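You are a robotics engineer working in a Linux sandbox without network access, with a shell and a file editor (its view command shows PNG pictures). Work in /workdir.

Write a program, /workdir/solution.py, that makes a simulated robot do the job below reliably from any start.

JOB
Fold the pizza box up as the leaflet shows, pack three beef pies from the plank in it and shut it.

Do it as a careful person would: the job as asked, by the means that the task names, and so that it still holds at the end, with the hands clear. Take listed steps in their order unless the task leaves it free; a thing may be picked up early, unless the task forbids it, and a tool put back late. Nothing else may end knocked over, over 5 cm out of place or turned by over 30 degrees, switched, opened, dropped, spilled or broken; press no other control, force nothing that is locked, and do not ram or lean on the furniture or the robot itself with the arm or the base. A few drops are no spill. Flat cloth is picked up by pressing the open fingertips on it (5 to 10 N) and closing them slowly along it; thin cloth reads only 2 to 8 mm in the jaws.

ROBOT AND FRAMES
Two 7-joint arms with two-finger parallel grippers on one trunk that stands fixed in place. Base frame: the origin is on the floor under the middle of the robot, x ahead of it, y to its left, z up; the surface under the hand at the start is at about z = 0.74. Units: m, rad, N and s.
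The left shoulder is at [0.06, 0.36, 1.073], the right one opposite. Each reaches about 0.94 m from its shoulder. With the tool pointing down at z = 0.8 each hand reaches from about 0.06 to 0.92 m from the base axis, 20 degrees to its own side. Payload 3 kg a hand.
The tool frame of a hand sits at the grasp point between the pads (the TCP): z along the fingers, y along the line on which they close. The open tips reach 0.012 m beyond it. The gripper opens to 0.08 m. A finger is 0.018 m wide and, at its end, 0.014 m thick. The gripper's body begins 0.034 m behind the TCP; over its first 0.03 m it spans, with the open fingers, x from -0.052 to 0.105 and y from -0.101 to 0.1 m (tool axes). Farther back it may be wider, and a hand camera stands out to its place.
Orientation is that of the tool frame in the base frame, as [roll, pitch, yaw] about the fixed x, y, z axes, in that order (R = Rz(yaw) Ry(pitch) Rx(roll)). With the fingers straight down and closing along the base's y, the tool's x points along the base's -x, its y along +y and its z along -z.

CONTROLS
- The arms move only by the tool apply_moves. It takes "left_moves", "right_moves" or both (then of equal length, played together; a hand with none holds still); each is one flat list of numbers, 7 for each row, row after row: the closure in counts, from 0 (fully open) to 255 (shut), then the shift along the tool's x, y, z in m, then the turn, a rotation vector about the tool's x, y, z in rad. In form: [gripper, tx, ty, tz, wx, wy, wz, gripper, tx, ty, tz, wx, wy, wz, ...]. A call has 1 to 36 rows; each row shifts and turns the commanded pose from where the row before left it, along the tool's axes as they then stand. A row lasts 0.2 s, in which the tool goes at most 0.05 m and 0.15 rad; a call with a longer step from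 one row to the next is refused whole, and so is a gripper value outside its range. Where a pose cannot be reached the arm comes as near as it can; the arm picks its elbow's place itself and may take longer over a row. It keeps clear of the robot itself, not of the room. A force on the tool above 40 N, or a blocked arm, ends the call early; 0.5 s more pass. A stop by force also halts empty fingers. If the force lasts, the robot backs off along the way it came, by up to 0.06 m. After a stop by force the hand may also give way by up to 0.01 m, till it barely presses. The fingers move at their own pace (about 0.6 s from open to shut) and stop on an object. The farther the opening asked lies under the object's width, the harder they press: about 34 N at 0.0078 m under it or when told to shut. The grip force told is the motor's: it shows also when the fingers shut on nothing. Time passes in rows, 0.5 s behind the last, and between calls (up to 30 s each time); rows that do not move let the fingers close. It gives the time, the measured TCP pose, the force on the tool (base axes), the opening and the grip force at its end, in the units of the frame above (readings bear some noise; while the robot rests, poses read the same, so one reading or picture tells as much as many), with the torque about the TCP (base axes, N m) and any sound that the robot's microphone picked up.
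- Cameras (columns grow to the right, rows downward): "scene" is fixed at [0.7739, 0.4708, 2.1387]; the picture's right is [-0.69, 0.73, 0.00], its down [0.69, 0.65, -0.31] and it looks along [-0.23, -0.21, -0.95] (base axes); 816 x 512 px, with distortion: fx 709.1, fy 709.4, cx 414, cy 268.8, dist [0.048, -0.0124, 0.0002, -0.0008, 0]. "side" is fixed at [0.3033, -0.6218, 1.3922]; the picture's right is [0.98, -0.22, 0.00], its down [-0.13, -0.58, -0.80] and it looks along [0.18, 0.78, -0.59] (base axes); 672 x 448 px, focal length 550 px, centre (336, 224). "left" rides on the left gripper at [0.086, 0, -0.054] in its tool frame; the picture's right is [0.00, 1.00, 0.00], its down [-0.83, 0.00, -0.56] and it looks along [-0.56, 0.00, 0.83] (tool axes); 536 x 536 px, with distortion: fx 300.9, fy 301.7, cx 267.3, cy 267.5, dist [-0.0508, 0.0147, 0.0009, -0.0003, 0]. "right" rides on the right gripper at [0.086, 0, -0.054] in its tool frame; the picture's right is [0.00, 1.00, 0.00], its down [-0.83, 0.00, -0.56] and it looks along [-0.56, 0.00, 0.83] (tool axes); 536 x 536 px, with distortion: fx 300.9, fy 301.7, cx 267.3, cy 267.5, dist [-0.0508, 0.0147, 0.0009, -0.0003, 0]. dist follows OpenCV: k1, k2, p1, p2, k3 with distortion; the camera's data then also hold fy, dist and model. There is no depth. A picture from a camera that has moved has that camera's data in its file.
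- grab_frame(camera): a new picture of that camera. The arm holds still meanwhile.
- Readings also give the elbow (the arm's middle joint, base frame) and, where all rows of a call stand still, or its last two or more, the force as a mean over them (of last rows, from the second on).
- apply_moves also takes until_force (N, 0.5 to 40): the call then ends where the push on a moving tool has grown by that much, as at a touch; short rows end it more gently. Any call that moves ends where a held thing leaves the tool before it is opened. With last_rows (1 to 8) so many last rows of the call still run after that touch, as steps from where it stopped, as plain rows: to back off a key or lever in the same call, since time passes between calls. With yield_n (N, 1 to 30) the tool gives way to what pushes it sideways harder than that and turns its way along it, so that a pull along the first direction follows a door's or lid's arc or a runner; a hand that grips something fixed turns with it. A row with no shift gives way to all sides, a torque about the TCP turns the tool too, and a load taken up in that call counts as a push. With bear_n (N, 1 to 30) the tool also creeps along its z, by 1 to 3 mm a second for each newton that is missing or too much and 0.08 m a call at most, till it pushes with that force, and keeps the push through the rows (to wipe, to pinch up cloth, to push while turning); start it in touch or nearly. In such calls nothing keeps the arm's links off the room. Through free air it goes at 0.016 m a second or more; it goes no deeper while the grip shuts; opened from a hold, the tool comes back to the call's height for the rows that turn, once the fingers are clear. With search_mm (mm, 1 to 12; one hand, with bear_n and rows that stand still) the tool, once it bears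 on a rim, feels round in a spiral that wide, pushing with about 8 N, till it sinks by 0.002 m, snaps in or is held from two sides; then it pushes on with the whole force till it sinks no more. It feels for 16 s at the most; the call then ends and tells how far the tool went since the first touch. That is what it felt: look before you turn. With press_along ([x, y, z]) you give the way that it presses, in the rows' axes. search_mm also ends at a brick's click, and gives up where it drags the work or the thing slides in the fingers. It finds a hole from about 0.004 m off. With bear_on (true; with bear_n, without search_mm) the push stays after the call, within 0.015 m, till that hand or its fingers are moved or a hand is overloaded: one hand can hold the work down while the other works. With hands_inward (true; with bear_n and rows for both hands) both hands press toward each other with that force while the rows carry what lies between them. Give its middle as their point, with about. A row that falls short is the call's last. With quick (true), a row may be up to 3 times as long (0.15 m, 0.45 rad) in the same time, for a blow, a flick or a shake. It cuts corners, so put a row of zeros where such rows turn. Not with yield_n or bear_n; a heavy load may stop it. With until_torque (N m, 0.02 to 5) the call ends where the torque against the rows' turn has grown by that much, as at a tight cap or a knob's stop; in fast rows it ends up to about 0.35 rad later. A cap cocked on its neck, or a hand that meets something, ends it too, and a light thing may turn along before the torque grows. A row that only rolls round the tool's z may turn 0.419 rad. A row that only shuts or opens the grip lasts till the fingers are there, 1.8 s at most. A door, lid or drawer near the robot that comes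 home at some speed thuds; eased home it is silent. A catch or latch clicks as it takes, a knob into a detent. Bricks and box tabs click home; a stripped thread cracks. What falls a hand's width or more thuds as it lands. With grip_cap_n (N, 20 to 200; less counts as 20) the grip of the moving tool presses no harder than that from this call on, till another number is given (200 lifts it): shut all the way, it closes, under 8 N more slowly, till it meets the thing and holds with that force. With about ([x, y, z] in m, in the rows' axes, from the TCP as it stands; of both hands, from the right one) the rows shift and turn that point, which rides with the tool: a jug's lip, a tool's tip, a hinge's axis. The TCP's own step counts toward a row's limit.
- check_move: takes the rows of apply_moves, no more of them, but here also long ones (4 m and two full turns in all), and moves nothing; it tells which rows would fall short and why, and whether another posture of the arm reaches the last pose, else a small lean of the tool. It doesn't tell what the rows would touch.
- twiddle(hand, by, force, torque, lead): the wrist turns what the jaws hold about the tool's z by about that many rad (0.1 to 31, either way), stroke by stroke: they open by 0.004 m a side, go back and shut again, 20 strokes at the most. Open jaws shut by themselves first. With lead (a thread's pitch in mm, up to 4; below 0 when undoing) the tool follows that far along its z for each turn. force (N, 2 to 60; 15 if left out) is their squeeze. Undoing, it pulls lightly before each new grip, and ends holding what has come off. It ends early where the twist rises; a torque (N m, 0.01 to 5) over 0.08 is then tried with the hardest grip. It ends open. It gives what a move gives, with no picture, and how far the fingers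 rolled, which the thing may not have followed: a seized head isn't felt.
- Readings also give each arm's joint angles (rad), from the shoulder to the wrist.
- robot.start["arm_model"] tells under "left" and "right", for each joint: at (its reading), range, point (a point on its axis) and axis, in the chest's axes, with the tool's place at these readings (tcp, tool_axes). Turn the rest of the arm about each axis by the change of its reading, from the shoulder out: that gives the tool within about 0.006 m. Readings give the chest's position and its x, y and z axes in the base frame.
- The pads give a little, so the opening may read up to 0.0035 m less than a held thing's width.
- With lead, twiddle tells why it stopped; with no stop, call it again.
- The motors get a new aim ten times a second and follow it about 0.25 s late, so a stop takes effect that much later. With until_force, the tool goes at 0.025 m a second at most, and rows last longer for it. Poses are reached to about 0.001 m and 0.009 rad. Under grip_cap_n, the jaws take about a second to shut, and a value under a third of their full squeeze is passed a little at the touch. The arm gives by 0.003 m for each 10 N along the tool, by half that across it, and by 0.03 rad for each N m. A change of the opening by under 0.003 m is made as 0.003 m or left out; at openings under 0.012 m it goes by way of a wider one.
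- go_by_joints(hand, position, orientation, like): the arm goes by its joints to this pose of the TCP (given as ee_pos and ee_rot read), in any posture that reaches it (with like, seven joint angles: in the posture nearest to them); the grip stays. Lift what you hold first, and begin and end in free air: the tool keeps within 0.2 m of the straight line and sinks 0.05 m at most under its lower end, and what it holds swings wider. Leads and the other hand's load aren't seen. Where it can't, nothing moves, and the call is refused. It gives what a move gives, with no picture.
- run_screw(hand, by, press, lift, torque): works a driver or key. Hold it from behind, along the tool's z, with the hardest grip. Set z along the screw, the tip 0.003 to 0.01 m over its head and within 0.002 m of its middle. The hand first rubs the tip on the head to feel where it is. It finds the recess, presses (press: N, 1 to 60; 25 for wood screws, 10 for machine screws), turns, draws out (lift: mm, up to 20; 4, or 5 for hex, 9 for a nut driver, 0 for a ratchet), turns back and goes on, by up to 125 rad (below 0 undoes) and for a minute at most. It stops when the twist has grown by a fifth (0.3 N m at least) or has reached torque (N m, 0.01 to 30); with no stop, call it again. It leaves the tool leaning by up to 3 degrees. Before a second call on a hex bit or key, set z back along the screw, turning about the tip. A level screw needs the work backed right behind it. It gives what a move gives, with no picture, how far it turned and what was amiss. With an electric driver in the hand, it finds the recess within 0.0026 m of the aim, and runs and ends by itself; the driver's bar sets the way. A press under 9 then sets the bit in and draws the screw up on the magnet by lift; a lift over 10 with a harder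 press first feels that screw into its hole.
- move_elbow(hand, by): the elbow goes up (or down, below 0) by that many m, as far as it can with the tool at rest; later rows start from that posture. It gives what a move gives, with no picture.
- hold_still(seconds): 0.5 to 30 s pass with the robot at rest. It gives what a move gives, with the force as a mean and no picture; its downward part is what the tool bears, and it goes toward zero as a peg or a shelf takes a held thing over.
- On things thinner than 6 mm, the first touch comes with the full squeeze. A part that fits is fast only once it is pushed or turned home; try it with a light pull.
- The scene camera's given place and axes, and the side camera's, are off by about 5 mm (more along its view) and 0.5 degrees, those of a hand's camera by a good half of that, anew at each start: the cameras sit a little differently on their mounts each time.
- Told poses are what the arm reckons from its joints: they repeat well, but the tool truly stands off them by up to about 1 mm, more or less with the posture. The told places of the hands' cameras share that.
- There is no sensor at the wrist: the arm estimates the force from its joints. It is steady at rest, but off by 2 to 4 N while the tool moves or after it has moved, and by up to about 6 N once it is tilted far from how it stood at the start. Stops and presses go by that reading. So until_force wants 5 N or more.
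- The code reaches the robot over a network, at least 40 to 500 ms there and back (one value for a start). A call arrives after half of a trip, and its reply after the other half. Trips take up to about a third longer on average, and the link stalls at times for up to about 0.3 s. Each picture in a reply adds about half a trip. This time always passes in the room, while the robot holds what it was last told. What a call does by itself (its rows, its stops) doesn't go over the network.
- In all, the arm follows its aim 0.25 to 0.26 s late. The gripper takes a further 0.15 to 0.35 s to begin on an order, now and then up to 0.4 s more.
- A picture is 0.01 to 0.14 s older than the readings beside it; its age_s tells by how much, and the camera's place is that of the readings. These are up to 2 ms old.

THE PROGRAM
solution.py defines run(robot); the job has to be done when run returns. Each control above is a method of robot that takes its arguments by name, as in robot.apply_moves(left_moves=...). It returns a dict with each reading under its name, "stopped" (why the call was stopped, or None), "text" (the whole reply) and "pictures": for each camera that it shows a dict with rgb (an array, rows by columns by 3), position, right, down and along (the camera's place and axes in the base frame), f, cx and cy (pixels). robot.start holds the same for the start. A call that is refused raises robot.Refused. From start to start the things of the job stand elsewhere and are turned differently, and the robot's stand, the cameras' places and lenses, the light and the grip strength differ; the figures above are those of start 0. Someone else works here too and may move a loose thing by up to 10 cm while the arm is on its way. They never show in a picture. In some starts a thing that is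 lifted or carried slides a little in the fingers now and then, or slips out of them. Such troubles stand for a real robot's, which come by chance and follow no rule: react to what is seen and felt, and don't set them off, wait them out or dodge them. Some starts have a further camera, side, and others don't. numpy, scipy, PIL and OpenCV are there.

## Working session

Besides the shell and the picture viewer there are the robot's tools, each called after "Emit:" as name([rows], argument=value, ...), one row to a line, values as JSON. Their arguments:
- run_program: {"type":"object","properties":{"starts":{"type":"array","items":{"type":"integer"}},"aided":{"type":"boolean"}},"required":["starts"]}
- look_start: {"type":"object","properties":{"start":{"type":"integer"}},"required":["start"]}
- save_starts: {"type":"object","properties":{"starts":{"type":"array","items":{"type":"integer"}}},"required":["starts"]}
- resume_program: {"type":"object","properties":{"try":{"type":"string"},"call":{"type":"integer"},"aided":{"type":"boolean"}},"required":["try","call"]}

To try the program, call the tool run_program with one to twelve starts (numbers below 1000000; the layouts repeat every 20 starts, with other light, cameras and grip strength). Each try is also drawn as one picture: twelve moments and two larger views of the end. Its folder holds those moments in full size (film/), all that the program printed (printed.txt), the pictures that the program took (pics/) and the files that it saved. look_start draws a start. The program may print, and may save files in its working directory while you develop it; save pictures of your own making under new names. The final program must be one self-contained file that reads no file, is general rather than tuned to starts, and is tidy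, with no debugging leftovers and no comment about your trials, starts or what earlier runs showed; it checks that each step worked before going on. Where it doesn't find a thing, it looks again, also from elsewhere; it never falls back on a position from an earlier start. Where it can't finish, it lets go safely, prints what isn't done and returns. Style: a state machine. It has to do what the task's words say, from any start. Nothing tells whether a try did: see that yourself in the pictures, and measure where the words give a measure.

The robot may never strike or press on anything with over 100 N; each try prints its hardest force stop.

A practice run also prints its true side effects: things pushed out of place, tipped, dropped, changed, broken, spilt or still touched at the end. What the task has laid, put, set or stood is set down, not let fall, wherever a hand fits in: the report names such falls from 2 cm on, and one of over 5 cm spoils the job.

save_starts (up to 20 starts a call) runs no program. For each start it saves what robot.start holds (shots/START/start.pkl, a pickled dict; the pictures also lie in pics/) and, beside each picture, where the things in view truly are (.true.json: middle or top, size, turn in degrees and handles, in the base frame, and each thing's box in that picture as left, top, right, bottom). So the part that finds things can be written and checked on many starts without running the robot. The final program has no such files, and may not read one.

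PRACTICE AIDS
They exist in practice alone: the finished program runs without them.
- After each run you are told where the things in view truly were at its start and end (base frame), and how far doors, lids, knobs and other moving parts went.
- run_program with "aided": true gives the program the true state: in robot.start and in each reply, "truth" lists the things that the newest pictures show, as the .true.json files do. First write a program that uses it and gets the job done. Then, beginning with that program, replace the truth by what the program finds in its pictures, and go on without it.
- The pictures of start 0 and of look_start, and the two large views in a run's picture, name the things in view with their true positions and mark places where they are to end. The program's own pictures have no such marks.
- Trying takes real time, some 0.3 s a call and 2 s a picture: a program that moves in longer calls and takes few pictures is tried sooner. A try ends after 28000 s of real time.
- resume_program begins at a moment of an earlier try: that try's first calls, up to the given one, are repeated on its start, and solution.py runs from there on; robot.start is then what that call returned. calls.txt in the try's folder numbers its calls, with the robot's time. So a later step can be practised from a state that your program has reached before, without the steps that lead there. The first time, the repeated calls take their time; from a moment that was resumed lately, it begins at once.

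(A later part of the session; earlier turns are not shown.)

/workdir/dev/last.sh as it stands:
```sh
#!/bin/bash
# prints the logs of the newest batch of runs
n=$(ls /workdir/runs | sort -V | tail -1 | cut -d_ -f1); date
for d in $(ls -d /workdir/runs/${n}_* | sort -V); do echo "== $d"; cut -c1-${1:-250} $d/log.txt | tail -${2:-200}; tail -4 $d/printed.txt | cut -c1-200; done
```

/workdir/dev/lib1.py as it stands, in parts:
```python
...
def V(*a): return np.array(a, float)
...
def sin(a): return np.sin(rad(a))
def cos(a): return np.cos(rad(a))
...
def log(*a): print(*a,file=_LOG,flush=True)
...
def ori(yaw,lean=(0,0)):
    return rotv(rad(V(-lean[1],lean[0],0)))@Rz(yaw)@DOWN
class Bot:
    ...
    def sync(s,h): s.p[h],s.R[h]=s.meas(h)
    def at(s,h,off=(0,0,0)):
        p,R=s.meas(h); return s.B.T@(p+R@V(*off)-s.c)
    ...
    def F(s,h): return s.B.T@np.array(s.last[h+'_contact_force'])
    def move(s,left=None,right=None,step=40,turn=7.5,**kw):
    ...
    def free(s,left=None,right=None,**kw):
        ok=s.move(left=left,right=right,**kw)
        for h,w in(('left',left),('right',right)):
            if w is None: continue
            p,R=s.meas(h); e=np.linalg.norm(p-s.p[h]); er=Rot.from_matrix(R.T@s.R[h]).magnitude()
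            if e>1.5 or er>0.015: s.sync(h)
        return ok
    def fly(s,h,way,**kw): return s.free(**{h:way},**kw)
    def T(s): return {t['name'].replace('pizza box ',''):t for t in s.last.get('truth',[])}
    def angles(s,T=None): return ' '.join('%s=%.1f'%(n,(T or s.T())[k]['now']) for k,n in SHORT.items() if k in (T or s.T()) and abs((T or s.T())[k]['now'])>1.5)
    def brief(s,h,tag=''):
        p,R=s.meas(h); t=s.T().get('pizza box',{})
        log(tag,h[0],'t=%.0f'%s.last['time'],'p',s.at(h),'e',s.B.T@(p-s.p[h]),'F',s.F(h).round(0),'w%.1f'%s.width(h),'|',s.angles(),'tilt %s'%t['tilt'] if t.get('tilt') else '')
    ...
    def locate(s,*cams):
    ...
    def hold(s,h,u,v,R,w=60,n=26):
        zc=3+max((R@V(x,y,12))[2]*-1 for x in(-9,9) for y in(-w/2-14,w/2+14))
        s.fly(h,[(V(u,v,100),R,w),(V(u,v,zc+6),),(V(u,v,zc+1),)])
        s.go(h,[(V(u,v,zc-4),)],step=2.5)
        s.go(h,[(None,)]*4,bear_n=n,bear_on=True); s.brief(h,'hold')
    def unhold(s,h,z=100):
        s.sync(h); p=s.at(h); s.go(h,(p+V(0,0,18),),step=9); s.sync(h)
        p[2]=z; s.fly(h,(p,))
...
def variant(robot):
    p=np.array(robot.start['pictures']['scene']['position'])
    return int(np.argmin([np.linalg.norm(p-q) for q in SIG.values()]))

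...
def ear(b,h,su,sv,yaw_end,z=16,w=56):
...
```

View /workdir/pics/ortho.png

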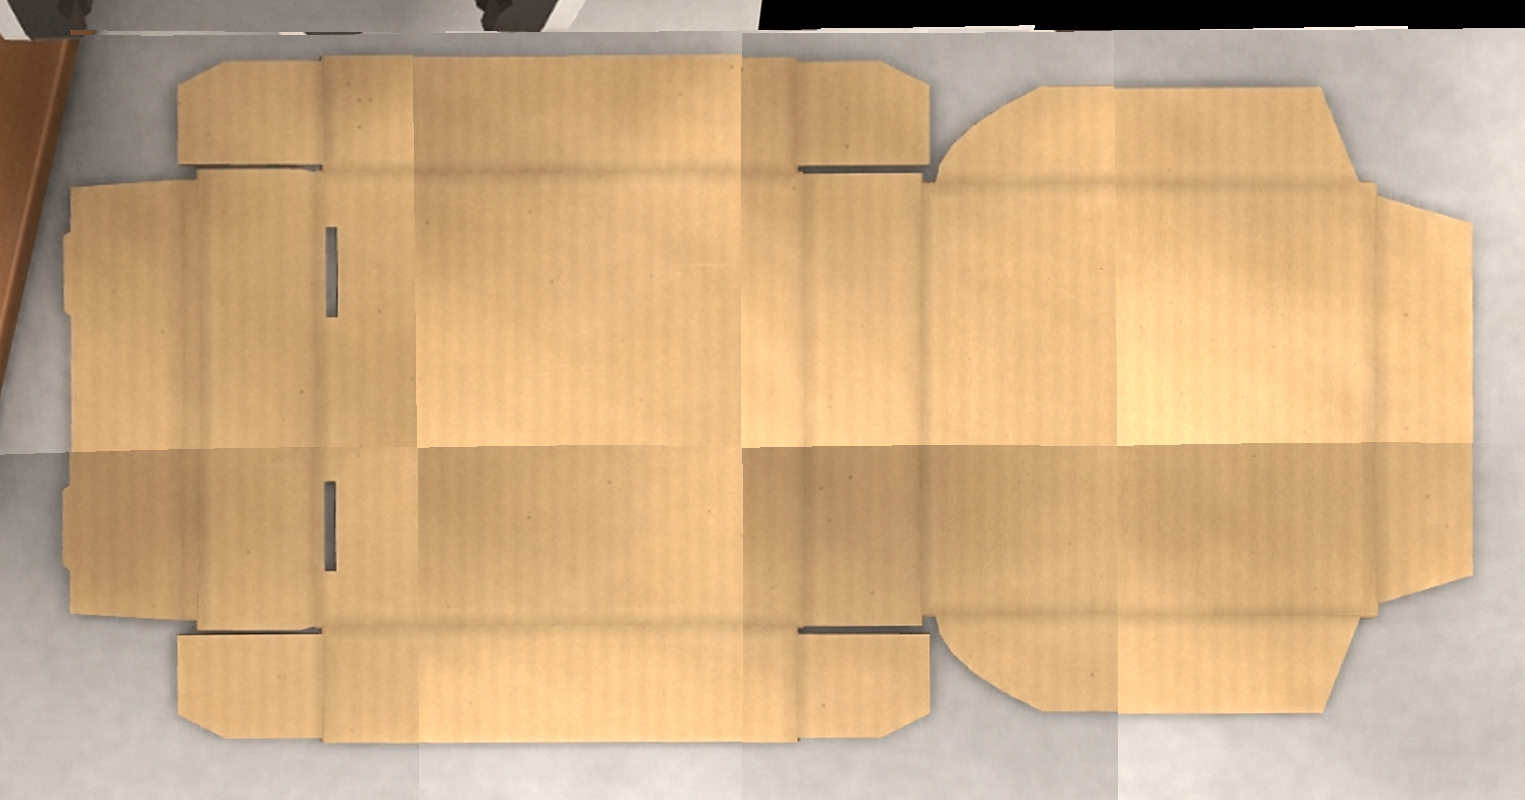

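```bash
cd /workdir; cat > dev/e13.py <<'EOF'
import re
def check(b,ways):
    args={}
    for h,way in ways.items():
        p,R=b.p[h],b.R[h]; rows=[]
        for q,Q in way:
            q=b.c+b.B@q; Q=b.B@Q
            rows+=[255,*(R.T@(q-p)/1000),*Rot.from_matrix(R.T@Q).as_rotvec()]; p,R=q,Q
        args[h+'_moves']=[float(x) for x in rows]
    try: return b.r.check_move(**args)['text']
    except b.r.Refused as e: return 'REFUSED '+str(e)
def first(t):
    m=[int(x) for x in re.findall(r'row (\d+):',t)]
    return min(m) if m else None
def run(robot):
    b=Bot(robot); b.locate('side')
    b.free(right=(V(0,-250,160),ori(45)),left=(V(0,250,160),ori(-45),0))
    US=list(range(160,30,-5)); once=True
    for far in('left','right'):
      near='right' if far=='left' else 'left'; s=1 if far=='left' else -1
      for yf,yn in((-90,90),(0,0),(-180,0),(-180,180),(0,180),(-135,45)):
        for lean in(0,15):
          for dv in(0,):
            yf_,yn_=yf*s,yn*s
            t=check(b,{far:[(V(160,s*200,60),ori(-45*s))]+[(V(160,s*200,60),ori(yf_/2-22*s))]+[(V(u,s*dv/2,14),ori(yf_,(lean,0))) for u in US],
                       near:[(V(-160,-s*200,60),ori(45*s))]+[(V(-160,-s*200,60),ori(yn_/2+22*s))]+[(V(-u,-s*dv/2,14),ori(yn_,(-lean,0))) for u in US]})
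            if once: log(t[:900]); once=False
            k=first(t); log('far',far,yf_,yn_,'lean',lean,'dv',dv,'first bad u',None if k is None else US[k-3] if k>=3 else 'pre',re.findall(r'row \d+: ([^;]*)',t)[:1] or t[:80])
    VS=list(range(120,-130,-10))
    for lean in((0,0),(15,0),(15,15),(25,20)):
      for hu in(-50,0,50):
        out=[]
        for wu in(-130,-70,70,130):
            t=check(b,{'left':[(V(wu,250,60),ori(-90))]+[(V(wu,v,20),ori(-90,(0,lean[1]))) for v in VS],
                       'right':[(V(hu,-250,60),ori(90))]+[(V(hu,-160,14),ori(90,(0,-lean[0])))]*len(VS)})
            k=first(t); out.append(None if k is None else VS[k-2]+160 if k>=2 else 'pre')
        log('holder lean',lean,'hu',hu,'first bad dv for wu -130,-70,70,130',out)
EOF
cat dev/lib1.py dev/e13.py > solution.py
```

```text
(no output)
```

Emit:
run_program(starts=[13], aided=true)

```text
start 13: the program ran to its end; ended at 6 s after 74 calls; force stops 0; side effects: none; picture: runs/022_start13/film.png
truly, at the start (base frame, m): pizza box middle [0.462, -0.012, 0.741], turned -177.0 degrees; beef pie middle [0.536, 0.318, 0.766], turned -100.0 degrees; pizza box inside top [0.462, -0.014, 0.743], turned -177.0 degrees; beef pie middle [0.344, 0.354, 0.766], turned -20.0 degrees; beef pie middle [0.438, 0.324, 0.766], turned -60.0 degrees; plank middle [0.439, 0.33, 0.746], turned 80.0 degrees; pizza box right side middle [0.347, -0.018, 0.741], turned to 0.0 degrees (shut 90.0, open 0.0); pizza box back wall middle [0.468, -0.133, 0.741], turned to -0.0 degrees (shut 90.0, open 0.0); pizza box right back ear middle [0.353, -0.138, 0.741], turned to 0.0 degrees (shut 90.0, open 0.0); pizza box front wall middle [0.456, 0.108, 0.741], turned to -0.0 degrees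 (shut 90.0, open 0.0); pizza box right front ear middle [0.341, 0.104, 0.741], turned to -0.0 degrees (shut 90.0, open 0.0); pizza box left side middle [0.578, -0.007, 0.741], turned to 0.0 degrees (shut 90.0, open 0.0); pizza box wall top middle [0.455, 0.136, 0.741], turned to -0.0 degrees (shut 90.0, open 0.0); pizza box left back ear middle [0.584, -0.127, 0.741], turned to 0.0 degrees (shut 90.0, open 0.0); pizza box inner wall middle [0.453, 0.162, 0.741], turned to 0.0 degrees (shut 90.0, open 0.0); pizza box lid middle [0.474, -0.248, 0.741], turned to 0.0 degrees (shut 90.0, open 0.0)
truly, at the end (base frame, m): pizza box middle [0.462, -0.012, 0.741], turned -177.0 degrees; beef pie middle [0.536, 0.318, 0.766], turned -100.0 degrees; pizza box inside top [0.462, -0.014, 0.743], turned -177.0 degrees; beef pie middle [0.344, 0.354, 0.766], turned -20.0 degrees; beef pie middle [0.438, 0.324, 0.766], turned -60.0 degrees; pizza box lid middle [0.474, -0.248, 0.741], turned to 0.0 degrees (shut 90.0, open 0.0); pizza box inner wall middle [0.453, 0.162, 0.741], turned to 0.0 degrees (shut 90.0, open 0.0); plank middle [0.439, 0.33, 0.746], turned 80.0 degrees; pizza box lid flap middle [0.48, -0.359, 0.741], turned to 0.0 degrees (shut 90.0, open 0.0); pizza box wall top middle [0.455, 0.136, 0.741], turned to -0.0 degrees (shut 90.0, open 0.0); pizza box left lid wing middle [0.58, -0.246, 0.741], turned to 0.0 degrees (shut 90.0, open 0.0); pizza box right lid wing middle [0.369, -0.257, 0.741], turned to 0.0 degrees (shut 90.0, open 0.0); pizza box back wall middle [0.468, -0.133, 0.741], turned to -0.0 degrees (shut 90.0, open 0.0); pizza box front wall middle [0.456, 0.108, 0.741], turned to -0.0 degrees (shut 90.0, open 0.0); pizza box right front ear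 middle [0.341, 0.104, 0.741], turned to -0.0 degrees (shut 90.0, open 0.0); pizza box left front ear middle [0.571, 0.116, 0.741], turned to -0.0 degrees (shut 90.0, open 0.0)
truly, parts that move: pizza box right side turns from 90 (shut) to 0 (open) degrees: 0 at the start, 0 to 0 on the way, 0 at the end; pizza box back wall turns from 90 (shut) to 0 (open) degrees: -0 at the start, -0 to -0 on the way, -0 at the end; pizza box right back ear turns from 90 (shut) to 0 (open) degrees: 0 at the start, 0 to 0 on the way, 0 at the end; pizza box front wall turns from 90 (shut) to 0 (open) degrees: -0 at the start, -0 to -0 on the way, -0 at the end; pizza box right front ear turns from 90 (shut) to 0 (open) degrees: -0 at the start, -0 to -0 on the way, -0 at the end; pizza box left side turns from 90 (shut) to 0 (open) degrees: 0 at the start, 0 to 0 on the way, 0 at the end; pizza box wall top turns from 90 (shut) to 0 (open) degrees: -0 at the start, -0 to -0 on the way, -0 at the end; pizza box left back ear turns from 90 (shut) to 0 (open) degrees: 0 at the start, 0 to 0 on the way, 0 at the end
```

```bash
cd /workdir; dev/last.sh 900
```

```text
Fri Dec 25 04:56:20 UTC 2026
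== /workdir/runs/022_start13
box [462.3 -12.4] 3.0 
right hand would fall short: row 20 (row 20: the arm would meet the other arm; short by 0.004 m and 0.0 rad; another posture of the arm reaches the last pose)
far left -90 90 lean 0 dv 0 first bad u 75 ['the arm would meet the other arm']
far left -90 90 lean 15 dv 0 first bad u None every row is in reach
far left 0 0 lean 0 dv 0 first bad u 75 ['the arm would meet the other arm']
far left 0 0 lean 15 dv 0 first bad u None every row is in reach
far left -180 0 lean 0 dv 0 first bad u 75 ['the arm would meet the other arm']
far left -180 0 lean 15 dv 0 first bad u None every row is in reach
far left -180 180 lean 0 dv 0 first bad u 75 ['the arm would meet the other arm']
far left -180 180 lean 15 dv 0 first bad u None every row is in reach
far left 0 180 lean 0 dv 0 first bad u 75 ['the arm would meet the other arm']
far left 0 180 lean 15 dv 0 first bad u None every row is in reach
far left -135 45 lean 0 dv 0 first bad u 75 ['the arm would meet the other arm']
far left -135 45 lean 15 dv 0 first bad u None every row is in reach
far right 90 -90 lean 0 dv 0 first bad u None every row is in reach
far right 90 -90 lean 15 dv 0 first bad u None every row is in reach
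far right 0 0 lean 0 dv 0 first bad u None every row is in reach
far right 0 0 lean 15 dv 0 first bad u None every row is in reach
far right 180 0 lean 0 dv 0 first bad u None every row is in reach
far right 180 0 lean 15 dv 0 first bad u 50 ['the arm would meet the other arm']
far right 180 -180 lean 0 dv 0 first bad u None every row is in reach
far right 180 -180 lean 15 dv 0 first bad u 50 ['the arm would meet the other arm']
far right 0 -180 lean 0 dv 0 first bad u None every row is in reach
far right 0 -180 lean 15 dv 0 first bad u None every row is in reach
far right 135 -45 lean 0 dv 0 first bad u None every row is in reach
far right 135 -45 lean 15 dv 0 first bad u None every row is in reach
holder lean (0, 0) hu -50 first bad dv for wu -130,-70,70,130 [140, 110, None, None]
holder lean (0, 0) hu 0 first bad dv for wu -130,-70,70,130 [140, 140, 70, 40]
holder lean (0, 0) hu 50 first bad dv for wu -130,-70,70,130 [120, 150, 80, 80]
holder lean (15, 0) hu -50 first bad dv for wu -130,-70,70,130 [140, 130, 60, None]
holder lean (15, 0) hu 0 first bad dv for wu -130,-70,70,130 [110, 130, 70, 50]
holder lean (15, 0) hu 50 first bad dv for wu -130,-70,70,130 [None, 120, 80, 80]
holder lean (15, 15) hu -50 first bad dv for wu -130,-70,70,130 [80, 80, None, None]
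holder lean (15, 15) hu 0 first bad dv for wu -130,-70,70,130 [60, 80, None, None]
holder lean (15, 15) hu 50 first bad dv for wu -130,-70,70,130 [None, 60, None, None]
holder lean (25, 20) hu -50 first bad dv for wu -130,-70,70,130 [None, 40, None, None]
holder lean (25, 20) hu 0 first bad dv for wu -130,-70,70,130 [None, None, None, None]
holder lean (25, 20) hu 50 first bad dv for wu -130,-70,70,130 [None, None, None, None]
```

```bash
cd /workdir; cat > dev/e14.py <<'EOF'
def squeeze(b,hu,L,v,kind,delta,top,gap=1.0,w=0,far='left'):
    near='right' if far=='left' else 'left'; S={far:1,near:-1}
    R={h:ori((-90 if h=='left' else 90) if kind=='back' else 0) for h in S}
    th=14 if kind=='back' else 9
    P=lambda h,x,z: V(S[h]*(hu+x+th),v,z+12)
    both=lambda way,**kw: b.move(**{h:[(P(h,x,z),R[h],w) for x,z in way] for h in S},**kw)
    def show(tag):
        log(tag,'t=%.0f'%b.last['time'],*['%s x%.1f z%.1f F%s'%(h[0],S[h]*b.at(h)[0]-hu-th-L,b.at(h)[2]-12,b.F(h).round(0)) for h in S],b.angles(),b.T().get('pizza box',{}).get('centre'))
    b.free(**{h:[(V(S[h]*(hu+L+th+8),v+(120 if h=='left' else -120),100),R[h],w),(P(h,L+8,70),),(P(h,L+6,6),)] for h in S})
    both([(L+4,3),(L+4,gap),(L+4,gap)]); show('down')
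    both([(L+1,gap),(L,gap),(L-1,gap),(L-1,gap)]); show('touch')
    both([(L-d,gap) for d in np.linspace(1,delta,5)[1:]]+[(L-delta,gap)]); show('preload')
    arc=lambda a,d:((L-d)*cos(a),gap+(L-d)*sin(a))
    both([arc(a,delta) for a in(1.5,3.5,6,9,12,12)]); show('12')
    both([arc(a,delta) for a in(15,18,21,24,24)]); show('24')
    both([arc(a,delta*0.8) for a in np.arange(28,top+1,4)]); show('top')
    x,z=arc(top,0); both([(x+5,z-3),(L+8,z-6)],step=5); show('rest')
    b.locate('side')
    a0=min(b.known.get('far',0),b.known.get('near',0))
    def C(a,pen=1.0):
        s,c=sin(a),cos(a); r=L-11
        if a<90: return L*c+1.5*s-pen, max(1.5,1.5+L*s-1.5*c-np.interp(a,[20,60],[9,11]))
        return r*c+(1.5-pen)*s, 1.5+r*s-(1.5-pen)*c
    both([(L+8,15),(L+6,C(a0)[1])])
    both([C(a) for a in np.arange(a0,50,5)]); show('50')
    both([C(a) for a in np.arange(50,91,8)]); show('90')
    if kind!='back':
        both([C(a) for a in np.arange(95,111,5)]); show('110')
    both([C(80),(L+6,35),(L+6,80)]); show('rest'); b.locate('side')
def run(robot):
    k=variant(robot); log('variant',k)
    b=Bot(robot); b.locate('side')
    b.free(right=(V(0,-250,160),ori(45)),left=(V(0,250,160),ori(-45),0))
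    kind,delta,w=(('back',4.5,0),('x',4.5,0),('x',5.5,40))[k]
    squeeze(b,91.5,47.5,0,kind,delta,36,w=w)
EOF
cat dev/lib1.py dev/e14.py > solution.py
```

```text
(no output)
```

Emit:
run_program(starts=[13,33,53], aided=true)

```text
start 13: the program ran to its end; ended at 23 s after 16 calls; force stops 1, the hardest at 40 N; side effects: none; picture: runs/023_start13/film.png
truly, at the start (base frame, m): pizza box middle [0.462, -0.012, 0.741], turned -177.0 degrees; beef pie middle [0.536, 0.318, 0.766], turned -100.0 degrees; pizza box inside top [0.462, -0.014, 0.743], turned -177.0 degrees; beef pie middle [0.344, 0.354, 0.766], turned -20.0 degrees; beef pie middle [0.438, 0.324, 0.766], turned -60.0 degrees; plank middle [0.439, 0.33, 0.746], turned 80.0 degrees; pizza box right side middle [0.347, -0.018, 0.741], turned to 0.0 degrees (shut 90.0, open 0.0); pizza box back wall middle [0.468, -0.133, 0.741], turned to -0.0 degrees (shut 90.0, open 0.0); pizza box right back ear middle [0.353, -0.138, 0.741], turned to 0.0 degrees (shut 90.0, open 0.0); pizza box front wall middle [0.456, 0.108, 0.741], turned to -0.0 degrees (shut 90.0, open 0.0); pizza box right front ear middle [0.341, 0.104, 0.741], turned to -0.0 degrees (shut 90.0, open 0.0); pizza box left side middle [0.578, -0.007, 0.741], turned to 0.0 degrees (shut 90.0, open 0.0); pizza box wall top middle [0.455, 0.136, 0.741], turned to -0.0 degrees (shut 90.0, open 0.0); pizza box left back ear middle [0.584, -0.127, 0.741], turned to 0.0 degrees (shut 90.0, open 0.0); pizza box inner wall middle [0.453, 0.162, 0.741], turned to 0.0 degrees (shut 90.0, open 0.0); pizza box lid middle [0.474, -0.248, 0.741], turned to 0.0 degrees (shut 90.0, open 0.0)
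truly, at the end (base frame, m): pizza box middle [0.467, -0.013, 0.742], turned -178.0 degrees; beef pie middle [0.536, 0.318, 0.766], turned -100.0 degrees; pizza box inside top [0.467, -0.015, 0.743], turned -178.0 degrees; beef pie middle [0.344, 0.354, 0.766], turned -20.0 degrees; beef pie middle [0.438, 0.324, 0.766], turned -60.0 degrees; pizza box left side middle [0.583, -0.008, 0.742], turned to -0.0 degrees (shut 90.0, open 0.0); pizza box right side middle [0.351, -0.018, 0.742], turned to -0.0 degrees (shut 90.0, open 0.0); pizza box left back ear middle [0.588, -0.129, 0.742], turned to 0.0 degrees (shut 90.0, open 0.0); pizza box right back ear middle [0.357, -0.139, 0.742], turned to 0.0 degrees (shut 90.0, open 0.0); pizza box left front ear middle [0.577, 0.114, 0.742], turned to 0.0 degrees (shut 90.0, open 0.0); pizza box right front ear middle [0.346, 0.104, 0.742], turned to 0.0 degrees (shut 90.0, open 0.0); box leaflet middle [0.792, -0.043, 0.873], turned -87.0 degrees; pizza box back wall middle [0.472, -0.134, 0.742], turned to -0.0 degrees (shut 90.0, open 0.0); pizza box front wall middle [0.462, 0.107, 0.742], turned to 0.0 degrees (shut 90.0, open 0.0); pizza box wall top middle [0.461, 0.135, 0.742], turned to -0.0 degrees (shut 90.0, open 0.0); pizza box inner wall middle [0.46, 0.161, 0.742], turned to -0.0 degrees (shut 90.0, open 0.0)
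truly, parts that move: pizza box right side turns from 90 (shut) to 0 (open) degrees: 0 at the start, 0 to 0 on the way, -0 at the end; pizza box back wall turns from 90 (shut) to 0 (open) degrees: -0 at the start, -0 to -0 on the way, -0 at the end; pizza box right back ear turns from 90 (shut) to 0 (open) degrees: 0 at the start, 0 to 0 on the way, 0 at the end; pizza box front wall turns from 90 (shut) to 0 (open) degrees: -0 at the start, -0 to -0 on the way, 0 at the end; pizza box right front ear turns from 90 (shut) to 0 (open) degrees: -0 at the start, -0 to -0 on the way, 0 at the end; pizza box left side turns from 90 (shut) to 0 (open) degrees: 0 at the start, 0 to 0 on the way, -0 at the end; pizza box wall top turns from 90 (shut) to 0 (open) degrees: -0 at the start, -0 to -0 on the way, -0 at the end; pizza box left back ear turns from 90 (shut) to 0 (open) degrees: 0 at the start, 0 to 0 on the way, 0 at the end

start 33: the program ran to its end; ended at 26 s after 17 calls; force stops 0; side effects: none; picture: runs/023_start33/film.png
truly, at the start (base frame, m): pizza box middle [0.462, -0.012, 0.741], turned -177.0 degrees; beef pie middle [0.536, 0.319, 0.766], turned -100.0 degrees; pizza box inside top [0.462, -0.014, 0.743], turned -177.0 degrees; beef pie middle [0.343, 0.354, 0.766], turned -20.0 degrees; beef pie middle [0.438, 0.325, 0.766], turned -60.0 degrees; plank middle [0.439, 0.33, 0.746], turned 80.0 degrees; pizza box left side middle [0.578, -0.006, 0.741], turned to 0.0 degrees (shut 90.0, open 0.0); pizza box left back ear middle [0.584, -0.126, 0.741], turned to 0.0 degrees (shut 90.0, open 0.0); box leaflet middle [0.769, -0.042, 0.873], turned -85.0 degrees; pizza box back wall middle [0.468, -0.133, 0.741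], turned to -0.0 degrees (shut 90.0, open 0.0); pizza box left front ear middle [0.571, 0.116, 0.741], turned to -0.0 degrees (shut 90.0, open 0.0); pizza box front wall middle [0.456, 0.108, 0.741], turned to -0.0 degrees (shut 90.0, open 0.0); pizza box wall top middle [0.455, 0.136, 0.741], turned to -0.0 degrees (shut 90.0, open 0.0); pizza box right side middle [0.347, -0.018, 0.741], turned to 0.0 degrees (shut 90.0, open 0.0); pizza box inner wall middle [0.453, 0.163, 0.741], turned to 0.0 degrees (shut 90.0, open 0.0); pizza box right back ear middle [0.353, -0.138, 0.741], turned to 0.0 degrees (shut 90.0, open 0.0)
truly, at the end (base frame, m): pizza box middle [0.494, -0.016, 0.741], turned 179.0 degrees; beef pie middle [0.536, 0.319, 0.766], turned -100.0 degrees; pizza box inside top [0.494, -0.017, 0.743], turned 179.0 degrees; beef pie middle [0.343, 0.354, 0.766], turned -20.0 degrees; beef pie middle [0.438, 0.325, 0.766], turned -60.0 degrees; pizza box left side middle [0.609, -0.018, 0.741], turned to -0.0 degrees (shut 90.0, open 0.0); pizza box right side middle [0.392, -0.014, 0.764], turned to 65.8 degrees (shut 90.0, open 0.0); pizza box left front ear middle [0.612, 0.104, 0.742], turned to 1.0 degrees (shut 90.0, open 0.0); box leaflet middle [0.769, -0.042, 0.873], turned -85.0 degrees; pizza box right back ear middle [0.389, -0.134, 0.763], turned to -1.3 degrees (shut 90.0, open 0.0); pizza box left back ear middle [0.607, -0.138, 0.742], turned to 0.3 degrees (shut 90.0, open 0.0); pizza box right front ear middle [0.394, 0.109, 0.763], turned to -1.2 degrees (shut 90.0, open 0.0); pizza box front wall middle [0.496, 0.105, 0.742], turned to 0.0 degrees (shut 90.0, open 0.0); pizza box wall top middle [0.497, 0.132, 0.742], turned to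 -0.0 degrees (shut 90.0, open 0.0); pizza box back wall middle [0.491, -0.137, 0.741], turned to -0.0 degrees (shut 90.0, open 0.0); pizza box inner wall middle [0.497, 0.159, 0.742], turned to 0.0 degrees (shut 90.0, open 0.0)
truly, parts that move: pizza box left side turns from 90 (shut) to 0 (open) degrees: 0 at the start, 0 to 14.7 on the way, -0 at the end; pizza box left back ear turns from 90 (shut) to 0 (open) degrees: 0 at the start, 0 to 0.3 on the way, 0.3 at the end; pizza box back wall turns from 90 (shut) to 0 (open) degrees: -0 at the start, -1.9 to 1.6 on the way, -0 at the end; pizza box left front ear turns from 90 (shut) to 0 (open) degrees: -0 at the start, -0.1 to 1 on the way, 1 at the end; pizza box front wall turns from 90 (shut) to 0 (open) degrees: -0 at the start, -0 to 0.3 on the way, 0 at the end; pizza box wall top turns from 90 (shut) to 0 (open) degrees: -0 at the start, -0 to -0 on the way, -0 at the end; pizza box right side turns from 90 (shut) to 0 (open) degrees: 0 at the start, 0 to 78.4 on the way, 65.8 at the end; pizza box inner wall turns from 90 (shut) to 0 (open) degrees: 0 at the start, 0 to 0 on the way, 0 at the end

start 53: the program ran to its end; ended at 26 s after 17 calls; force stops 0; side effects: none; picture: runs/023_start53/film.png
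truly, at the start (base frame, m): pizza box middle [0.462, -0.012, 0.741], turned -177.0 degrees; beef pie middle [0.536, 0.319, 0.766], turned -100.0 degrees; pizza box inside top [0.462, -0.014, 0.743], turned -177.0 degrees; beef pie middle [0.343, 0.354, 0.766], turned -20.0 degrees; beef pie middle [0.438, 0.325, 0.766], turned -60.0 degrees; pizza box back wall middle [0.468, -0.133, 0.741], turned to -0.0 degrees (shut 90.0, open 0.0); pizza box left back ear middle [0.584, -0.126, 0.741], turned to 0.0 degrees (shut 90.0, open 0.0); pizza box left side middle [0.578, -0.006, 0.741], turned to 0.0 degrees (shut 90.0, open 0.0); plank middle [0.439, 0.33, 0.746], turned 80.0 degrees; pizza box right back ear middle [0.353, -0.138, 0.741], turned to 0.0 degrees (shut 90.0, open 0.0); pizza box right side middle [0.347, -0.018, 0.741], turned to 0.0 degrees (shut 90.0, open 0.0); pizza box lid middle [0.474, -0.248, 0.741], turned to 0.0 degrees (shut 90.0, open 0.0); pizza box front wall middle [0.456, 0.108, 0.741], turned to -0.0 degrees (shut 90.0, open 0.0); pizza box left lid wing middle [0.58, -0.246, 0.741], turned to 0.0 degrees (shut 90.0, open 0.0); box leaflet middle [0.769, -0.042, 0.873], turned -85.0 degrees; pizza box left front ear middle [0.571, 0.116, 0.741], turned to -0.0 degrees (shut 90.0, open 0.0)
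truly, at the end (base frame, m): pizza box middle [0.496, -0.015, 0.742], turned 180.0 degrees; beef pie middle [0.536, 0.319, 0.766], turned -100.0 degrees; pizza box inside top [0.496, -0.017, 0.743], turned 180.0 degrees; beef pie middle [0.343, 0.354, 0.766], turned -20.0 degrees; beef pie middle [0.438, 0.325, 0.766], turned -60.0 degrees; pizza box left side middle [0.612, -0.015, 0.742], turned to 1.1 degrees (shut 90.0, open 0.0); pizza box right side middle [0.395, -0.015, 0.763], turned to 65.5 degrees (shut 90.0, open 0.0); pizza box left front ear middle [0.612, 0.107, 0.742], turned to 0.6 degrees (shut 90.0, open 0.0); box leaflet middle [0.769, -0.042, 0.873], turned -85.0 degrees; pizza box right back ear middle [0.394, -0.135, 0.763], turned to -1.3 degrees (shut 90.0, open 0.0); pizza box left back ear middle [0.611, -0.135, 0.742], turned to 0.0 degrees (shut 90.0, open 0.0); pizza box right front ear middle [0.395, 0.108, 0.763], turned to -1.0 degrees (shut 90.0, open 0.0); pizza box front wall middle [0.497, 0.106, 0.742], turned to 0.1 degrees (shut 90.0, open 0.0); pizza box back wall middle [0.496, -0.136, 0.741], turned to -0.0 degrees (shut 90.0, open 0.0); pizza box wall top middle [0.497, 0.133, 0.742], turned to -0.1 degrees (shut 90.0, open 0.0); pizza box inner wall middle [0.497, 0.16, 0.742], turned to -0.0 degrees (shut 90.0, open 0.0)
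truly, parts that move: pizza box back wall turns from 90 (shut) to 0 (open) degrees: -0 at the start, -1.9 to 1.7 on the way, -0 at the end; pizza box left back ear turns from 90 (shut) to 0 (open) degrees: 0 at the start, -0.1 to 0 on the way, 0 at the end; pizza box left side turns from 90 (shut) to 0 (open) degrees: 0 at the start, 0 to 13.2 on the way, 1.1 at the end; pizza box right back ear turns from 90 (shut) to 0 (open) degrees: 0 at the start, -1.3 to 0 on the way, -1.3 at the end; pizza box right side turns from 90 (shut) to 0 (open) degrees: 0 at the start, 0 to 87.3 on the way, 65.5 at the end; pizza box lid turns from 90 (shut) to 0 (open) degrees: 0 at the start, 0 to 0 on the way, 0 at the end; pizza box front wall turns from 90 (shut) to 0 (open) degrees: -0 at the start, -0 to 0.4 on the way, 0.1 at the end; pizza box left lid wing turns from 90 (shut) to 0 (open) degrees: 0 at the start, 0 to 0 on the way, 0 at the end
```

```bash
cd /workdir; dev/last.sh 250
```

```text
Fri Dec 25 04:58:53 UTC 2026
== /workdir/runs/023_start13
variant 0
box [462.3 -12.4] 3.0 
  STOP stopped in row 12 (left hand): the force on the tool passed its limit at 40 N (the reading
down t=6 l x3.1 z2.3 F[-2. -1. -1.] r x4.3 z2.0 F[-1. -0.  1.]  [0.462, -0.012, 0.741]
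touch t=8 l x-1.0 z2.6 F[-0. -1. -1.] r x0.3 z1.9 F[-4.  0. -0.]  [0.462, -0.013, 0.742]
preload t=9 l x-5.4 z3.1 F[-1. -0. -1.] r x-3.9 z2.5 F[-2.  0. -0.]  [0.466, -0.013, 0.742]
12 t=11 l x-6.1 z11.5 F[-4. -1. -2.] r x-5.1 z11.1 F[-1. -0. -1.]  [0.466, -0.013, 0.742]
24 t=13 l x-9.0 z20.0 F[-2.  0. -1.] r x-7.7 z19.4 F[-1.  1. -2.]  [0.466, -0.013, 0.742]
top t=14 l x-13.3 z28.3 F[-1. -2.  0.] r x-11.3 z27.6 F[-1. -1. -2.]  [0.466, -0.013, 0.742]
rest t=15 l x7.4 z24.4 F[-2.  0. -1.] r x8.1 z24.5 F[ 0. -0.  0.]  [0.466, -0.013, 0.742]
box [466.  -13.2] 2.4 
50 t=19 l x-14.7 z25.0 F[-2. -3. -0.] r x-12.9 z24.6 F[-1.  0. -1.]  [0.467, -0.013, 0.742]
90 t=21 l x-47.7 z39.9 F[-4. -3. -1.] r x-46.3 z38.7 F[-1.  0.  0.]  [0.467, -0.013, 0.742]
rest t=23 l x5.1 z81.9 F[-1. -3. -1.] r x6.2 z80.6 F[-2. -1. -1.]  [0.467, -0.013, 0.742]
box [467.  -13.4] 2.3 
== /workdir/runs/023_start33
variant 1
box [462.2 -12.4] 2.9 
down t=6 l x3.5 z0.8 F[-1.  1.  3.] r x3.7 z1.5 F[-1. -1. -2.]  [0.462, -0.012, 0.741]
touch t=8 l x-0.3 z0.8 F[3. 0. 2.] r x0.1 z1.4 F[-3.  1. -1.]  [0.462, -0.012, 0.742]
preload t=9 l x-0.2 z3.1 F[12.  1.  1.] r x-0.1 z1.3 F[-11.  -0.   1.]  [0.462, -0.012, 0.743]
12 t=11 l x-0.4 z12.1 F[14.  1. -0.] r x-0.0 z8.1 F[-15.  -1.  -2.]  [0.462, -0.012, 0.75]
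24 t=13 l x-0.2 z21.9 F[20.  1. -1.] r x-0.7 z15.9 F[-21.  -0.  -1.] back=-1.9 [0.463, -0.012, 0.759]
top t=14 l x-4.5 z29.4 F[19.  1.  2.] r x-5.2 z25.0 F[-18.  -2.   3.] far=14.7 near=33.3 [0.461, -0.012, 0.748]
rest t=16 l x7.7 z22.7 F[-1.  0.  2.] r x8.1 z23.5 F[-1. -0. -2.] near=13.4 [0.461, -0.012, 0.742]
box [461.2 -12.4] 2.9 near=13.4
50 t=19 l x-7.1 z28.0 F[18.  1.  2.] r x-9.3 z26.2 F[-16.  -2.   7.] far=7.4 near=52.1 back=1.6 [0.456, -0.011, 0.75]
90 t=22 l x-47.2 z38.1 F[1. 0. 2.] r x-47.0 z38.1 F[-1. -1. -3.] near=78.4 [0.472, -0.014, 0.742]
110 t=24 l x-59.7 z35.8 F[1. 1. 2.] r x-59.8 z36.2 F[-2. -1.  0.] near=68.1 [0.494, -0.016, 0.741]
rest t=26 l x5.4 z80.1 F[1. 0. 1.] r x5.0 z80.5 F[-0. -1. -1.] near=65.8 [0.494, -0.016, 0.741]
box [493.8 -15.8] -1.2 near=65.8
== /workdir/runs/023_start53
variant 2
box [462.2 -12.4] 2.9 
down t=7 l x4.2 z1.0 F[-0.  2.  0.] r x3.2 z0.6 F[0. 2. 2.]  [0.462, -0.012, 0.741]
touch t=8 l x0.3 z1.6 F[ 6. -0.  1.] r x0.5 z1.1 F[-5.  1.  3.]  [0.462, -0.012, 0.742]
preload t=10 l x0.9 z4.4 F[14.  3. -0.] r x-0.7 z0.8 F[-15.  -1.   5.]  [0.463, -0.011, 0.743]
12 t=12 l x0.3 z13.0 F[18.  2. -1.] r x-0.6 z7.2 F[-15.  -0.  -0.]  [0.463, -0.012, 0.751]
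24 t=13 l x0.4 z22.4 F[24.  1. -0.] r x-0.5 z14.9 F[-22.  -2.  -2.] back=-1.9 [0.463, -0.012, 0.759]
top t=14 l x-1.1 z31.1 F[23.  2. -1.] r x-2.6 z23.1 F[-24.   0.   0.] far=13.2 near=17.8 back=-1.9 [0.463, -0.012, 0.755]
rest t=16 l x7.2 z22.8 F[-0.  1.  1.] r x7.6 z22.6 F[ 3. -0. -0.] far=1.7 near=13.5 [0.462, -0.012, 0.741]
box [462.2 -11.6] 2.9 far=1.7 near=13.5
50 t=19 l x-6.8 z28.7 F[20.  3.  2.] r x-10.6 z26.8 F[-14.  -2.   9.] far=8.2 near=54.2 back=1.7 [0.457, -0.012, 0.75]
90 t=22 l x-47.4 z38.2 F[-0.  3. -1.] r x-47.3 z38.3 F[-1.  0.  1.] near=87.3 [0.467, -0.015, 0.742]
110 t=24 l x-59.7 z36.6 F[1. 2. 1.] r x-60.0 z35.9 F[-2. -1.  1.] near=67.6 [0.496, -0.015, 0.742]
rest t=26 l x5.7 z80.0 F[-0.  2.  0.] r x6.1 z80.5 F[-1.  0. -1.] near=65.5 [0.496, -0.015, 0.742]
box [496.4 -14.8] -0.2 near=65.5
```

```bash
cd /workdir; cat > dev/lib2.py <<'EOF'
FAR,NEAR='left','right'
SIDE={FAR:1,NEAR:-1}
def flap_point(L,a,pen=1.0,low=11):
    "where a finger's lower edge pushes a flap that stands at a degrees: (out from the hinge, height)"
    s,c=sin(a),cos(a); r=L-low
    if a<90: return L*c+1.5*s-pen, max(2.0,1.5+L*s-1.5*c-np.interp(a,[20,60],[8,low]))
    return r*c+(1.5-pen)*s, 1.5+r*s-(1.5-pen)*c
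def squeeze(b,hu,L,v,P=26,top=40,gap=0.8,w=40):
    R=ori(0); bias={h:V(0,0,0) for h in SIDE}
    T=lambda h,x,z: V(SIDE[h]*(hu+x+9),v,z+12)
    both=lambda f,**kw: b.move(**{h:[(T(h,x,z)-bias[h],R,w) for x,z in f(h)] for h in SIDE},**kw)
    def show(tag):
        log(tag,'t=%.0f'%b.last['time'],*['%s x%.1f z%.1f F%s'%(h[0],SIDE[h]*b.at(h)[0]-hu-9-L,b.at(h)[2]-12,b.F(h).round(0)) for h in SIDE],b.angles(),b.T().get('pizza box',{}).get('centre'))
    b.free(**{h:[(T(h,L+8,100)+V(0,SIDE[h]*100,0),R,w),(T(h,L+8,70),),(T(h,L+5,6),),(T(h,L+5,3),)] for h in SIDE})
    both(lambda h:[(L+5,2.5),(L+5,2.5)])
    for h in SIDE: bias[h]=b.at(h)-T(h,L+5,2.5)
    both(lambda h:[(L+4,gap),(L+4,gap)]); show('down'); f0=(b.F(FAR)-b.F(NEAR))[0]/2
    both(lambda h:[(L+1,gap),(L-1,gap),(L-3,gap+0.2-0.5*SIDE[h]),(L-4,gap+1.5-SIDE[h]),(L-5,gap+3-SIDE[h])]); show('lifted')
    e={h:b.at(h)-T(h,L-5,gap+3-SIDE[h]) for h in SIDE}; f=(b.F(FAR)-b.F(NEAR))[0]/2-f0
    give=sum(SIDE[h]*e[h][0] for h in SIDE)/2; shift=sum(b.at(h)[0] for h in SIDE)/2
    log('  f %.1f give %.1f'%(f,give),e)
    def path(h):
        out=[]
        for a,k in((5,.75),(7,.9),(10,1),(14,1),(19,.95),(25,.85),(32,.75),(top,.65)):
            g=k*P/max(f,8); dx=SIDE[h]*e[h][0]; L1=L-5+dx
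            out.append(((L1-g*dx)*cos(a),gap+(L1-g*dx)*sin(a)-g*e[h][2]))
        return out
    both(path); show('top')
    both(lambda h:[(L*cos(top),L*sin(top)),(L*cos(25)+3,L*sin(25)),(L+8,12),(L+8,12)]); show('rest')
def flatten(b,h,hu,L,v,a0,ab,w=40,force=18,wait=0):
    "h pushes its flap over; the other hand backs the opposite flap, which stands at ab"
    o=NEAR if h==FAR else FAR; R=ori(0)
    T=lambda h,x,z,R=R: V(SIDE[h]*(hu+x),v,z)-R@V(9*SIDE[h],0,12)
    if ab<60: Rb=R; xb,zb=L*cos(ab)+1.5*sin(ab),2.5
    else: Rb=ori(0,(12*SIDE[o],0)); xb,zb=1.5,8
    x,z=flap_point(L,a0)
    b.free(**{h:[(T(h,L+8,max(z+6,b.at(h)[2]-12)),R,w),(T(h,x+6,z),)],o:[(T(o,L+8,max(14,b.at(o)[2]-12),Rb),Rb,w),(T(o,xb+5,zb,Rb),)]})
    A=list(np.arange(a0,169,7))+[169]
    b.move(**{h:[(T(h,x+2,z),)]+[(T(h,*flap_point(L,a,np.interp(a,[a0,a0+14,90],[1,4,3]))),) for a in A if a<=125],o:[(T(o,xb,zb,Rb),)]}); b.brief(h,'  mid'); b.brief(o,'  back')
    b.move(**{h:[(T(h,*flap_point(L,a,2)),) for a in A if a>125],o:[(None,),(None,),(T(o,xb+25,zb+10,Rb),)]}); b.brief(h,'  over')
    b.go(h,[(None,)]*(4+wait),bear_n=force); b.brief(h,'  pressed')
    b.sync(h)
    b.fly(h,[(T(h,*flap_point(L,a,-2)),) for a in np.arange(160,60,-15)]+[(T(h,22,L-8),),(T(h,L+8,L-8),)]); b.brief(h,'  rest')
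def pair(b,hu,L,v,keys,P=26,**kw):
    squeeze(b,hu,L,v,P); b.locate('side')
    flatten(b,FAR,hu,L,v,b.known[keys[0]],b.known[keys[1]],**kw); b.locate('side')
    flatten(b,NEAR,hu,L,v,b.known[keys[1]],b.known[keys[0]],**kw)
    b.free(**{h:(V(SIDE[h]*(hu+L+15),v,110),ori(0)) for h in SIDE}); b.locate('side')
def front_lift(b,h,yaw,top=45,d=5.5,gap=0.8,w=20,H=96.5,L=99.5,sv=1):
    R=ori(yaw); T=lambda x,z: V(0,sv*(H+x+9),z+12)
    b.fly(h,[(T(L+6,80),R,w),(T(L+5,6),),(T(L+5,3),)]); b.go(h,[(T(L+5,2.5),)]*2); bias=b.at(h)-T(L+5,2.5)
    go=lambda way: b.go(h,[(T(x,z)-bias,) for x,z in way])
    go([(L+4,gap)]*2); b.brief(h,'  down')
    go([(L+1,gap),(L-1,gap),(L-3,gap),(L-d+1,gap+1),(L-d,gap+2.5)]); b.brief(h,'  preload')
    go([((L-d-k)*cos(a),gap+(L-d-k)*sin(a)) for a,k in zip(np.linspace(4,top,9),np.linspace(0.3,3,9))]); b.brief(h,'  top')
    go([(L*cos(a)+4,L*sin(a)) for a in(top-5,top-15)]+[(L+8,L*sin(15)),(L+8,L*sin(15))]); b.brief(h,'  rest')
def run(robot):
    k=variant(robot); log('variant',k)
    b=Bot(robot); b.locate('side')
    b.free(right=(V(-100,-200,160),ori(0)),left=(V(100,200,160),ori(0),40))
    pair(b,91.5,47.5,0,('far','near'),P=(26,29,24)[k],force=(18,26,18)[k],wait=(0,0,20)[k])
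    b.free(right=[(V(-100,-200,130),ori(45))],left=[(V(100,200,130),ori(-45))])
    b.hold('left',0,170,ori(-90,(0,4)),n=15)
    for s in(1,-1):
        log('EAR back',s); ear(b,'right',s,-1,90)
    b.fly('right',(V(0,-170,110),ori(90))); b.unhold('left'); b.locate('right','side')
    b.hold('right',0,-170,ori(90,(0,-4)))
    for s in(1,-1):
        log('EAR front',s); ear(b,'left',s,1,-90)
    b.fly('left',(V(0,170,110),ori(-90))); b.locate('left','side')
    front_lift(b,'left',-90); b.locate('side')
EOF
cat dev/lib1.py dev/lib2.py > solution.py
```

```text
(no output)
```

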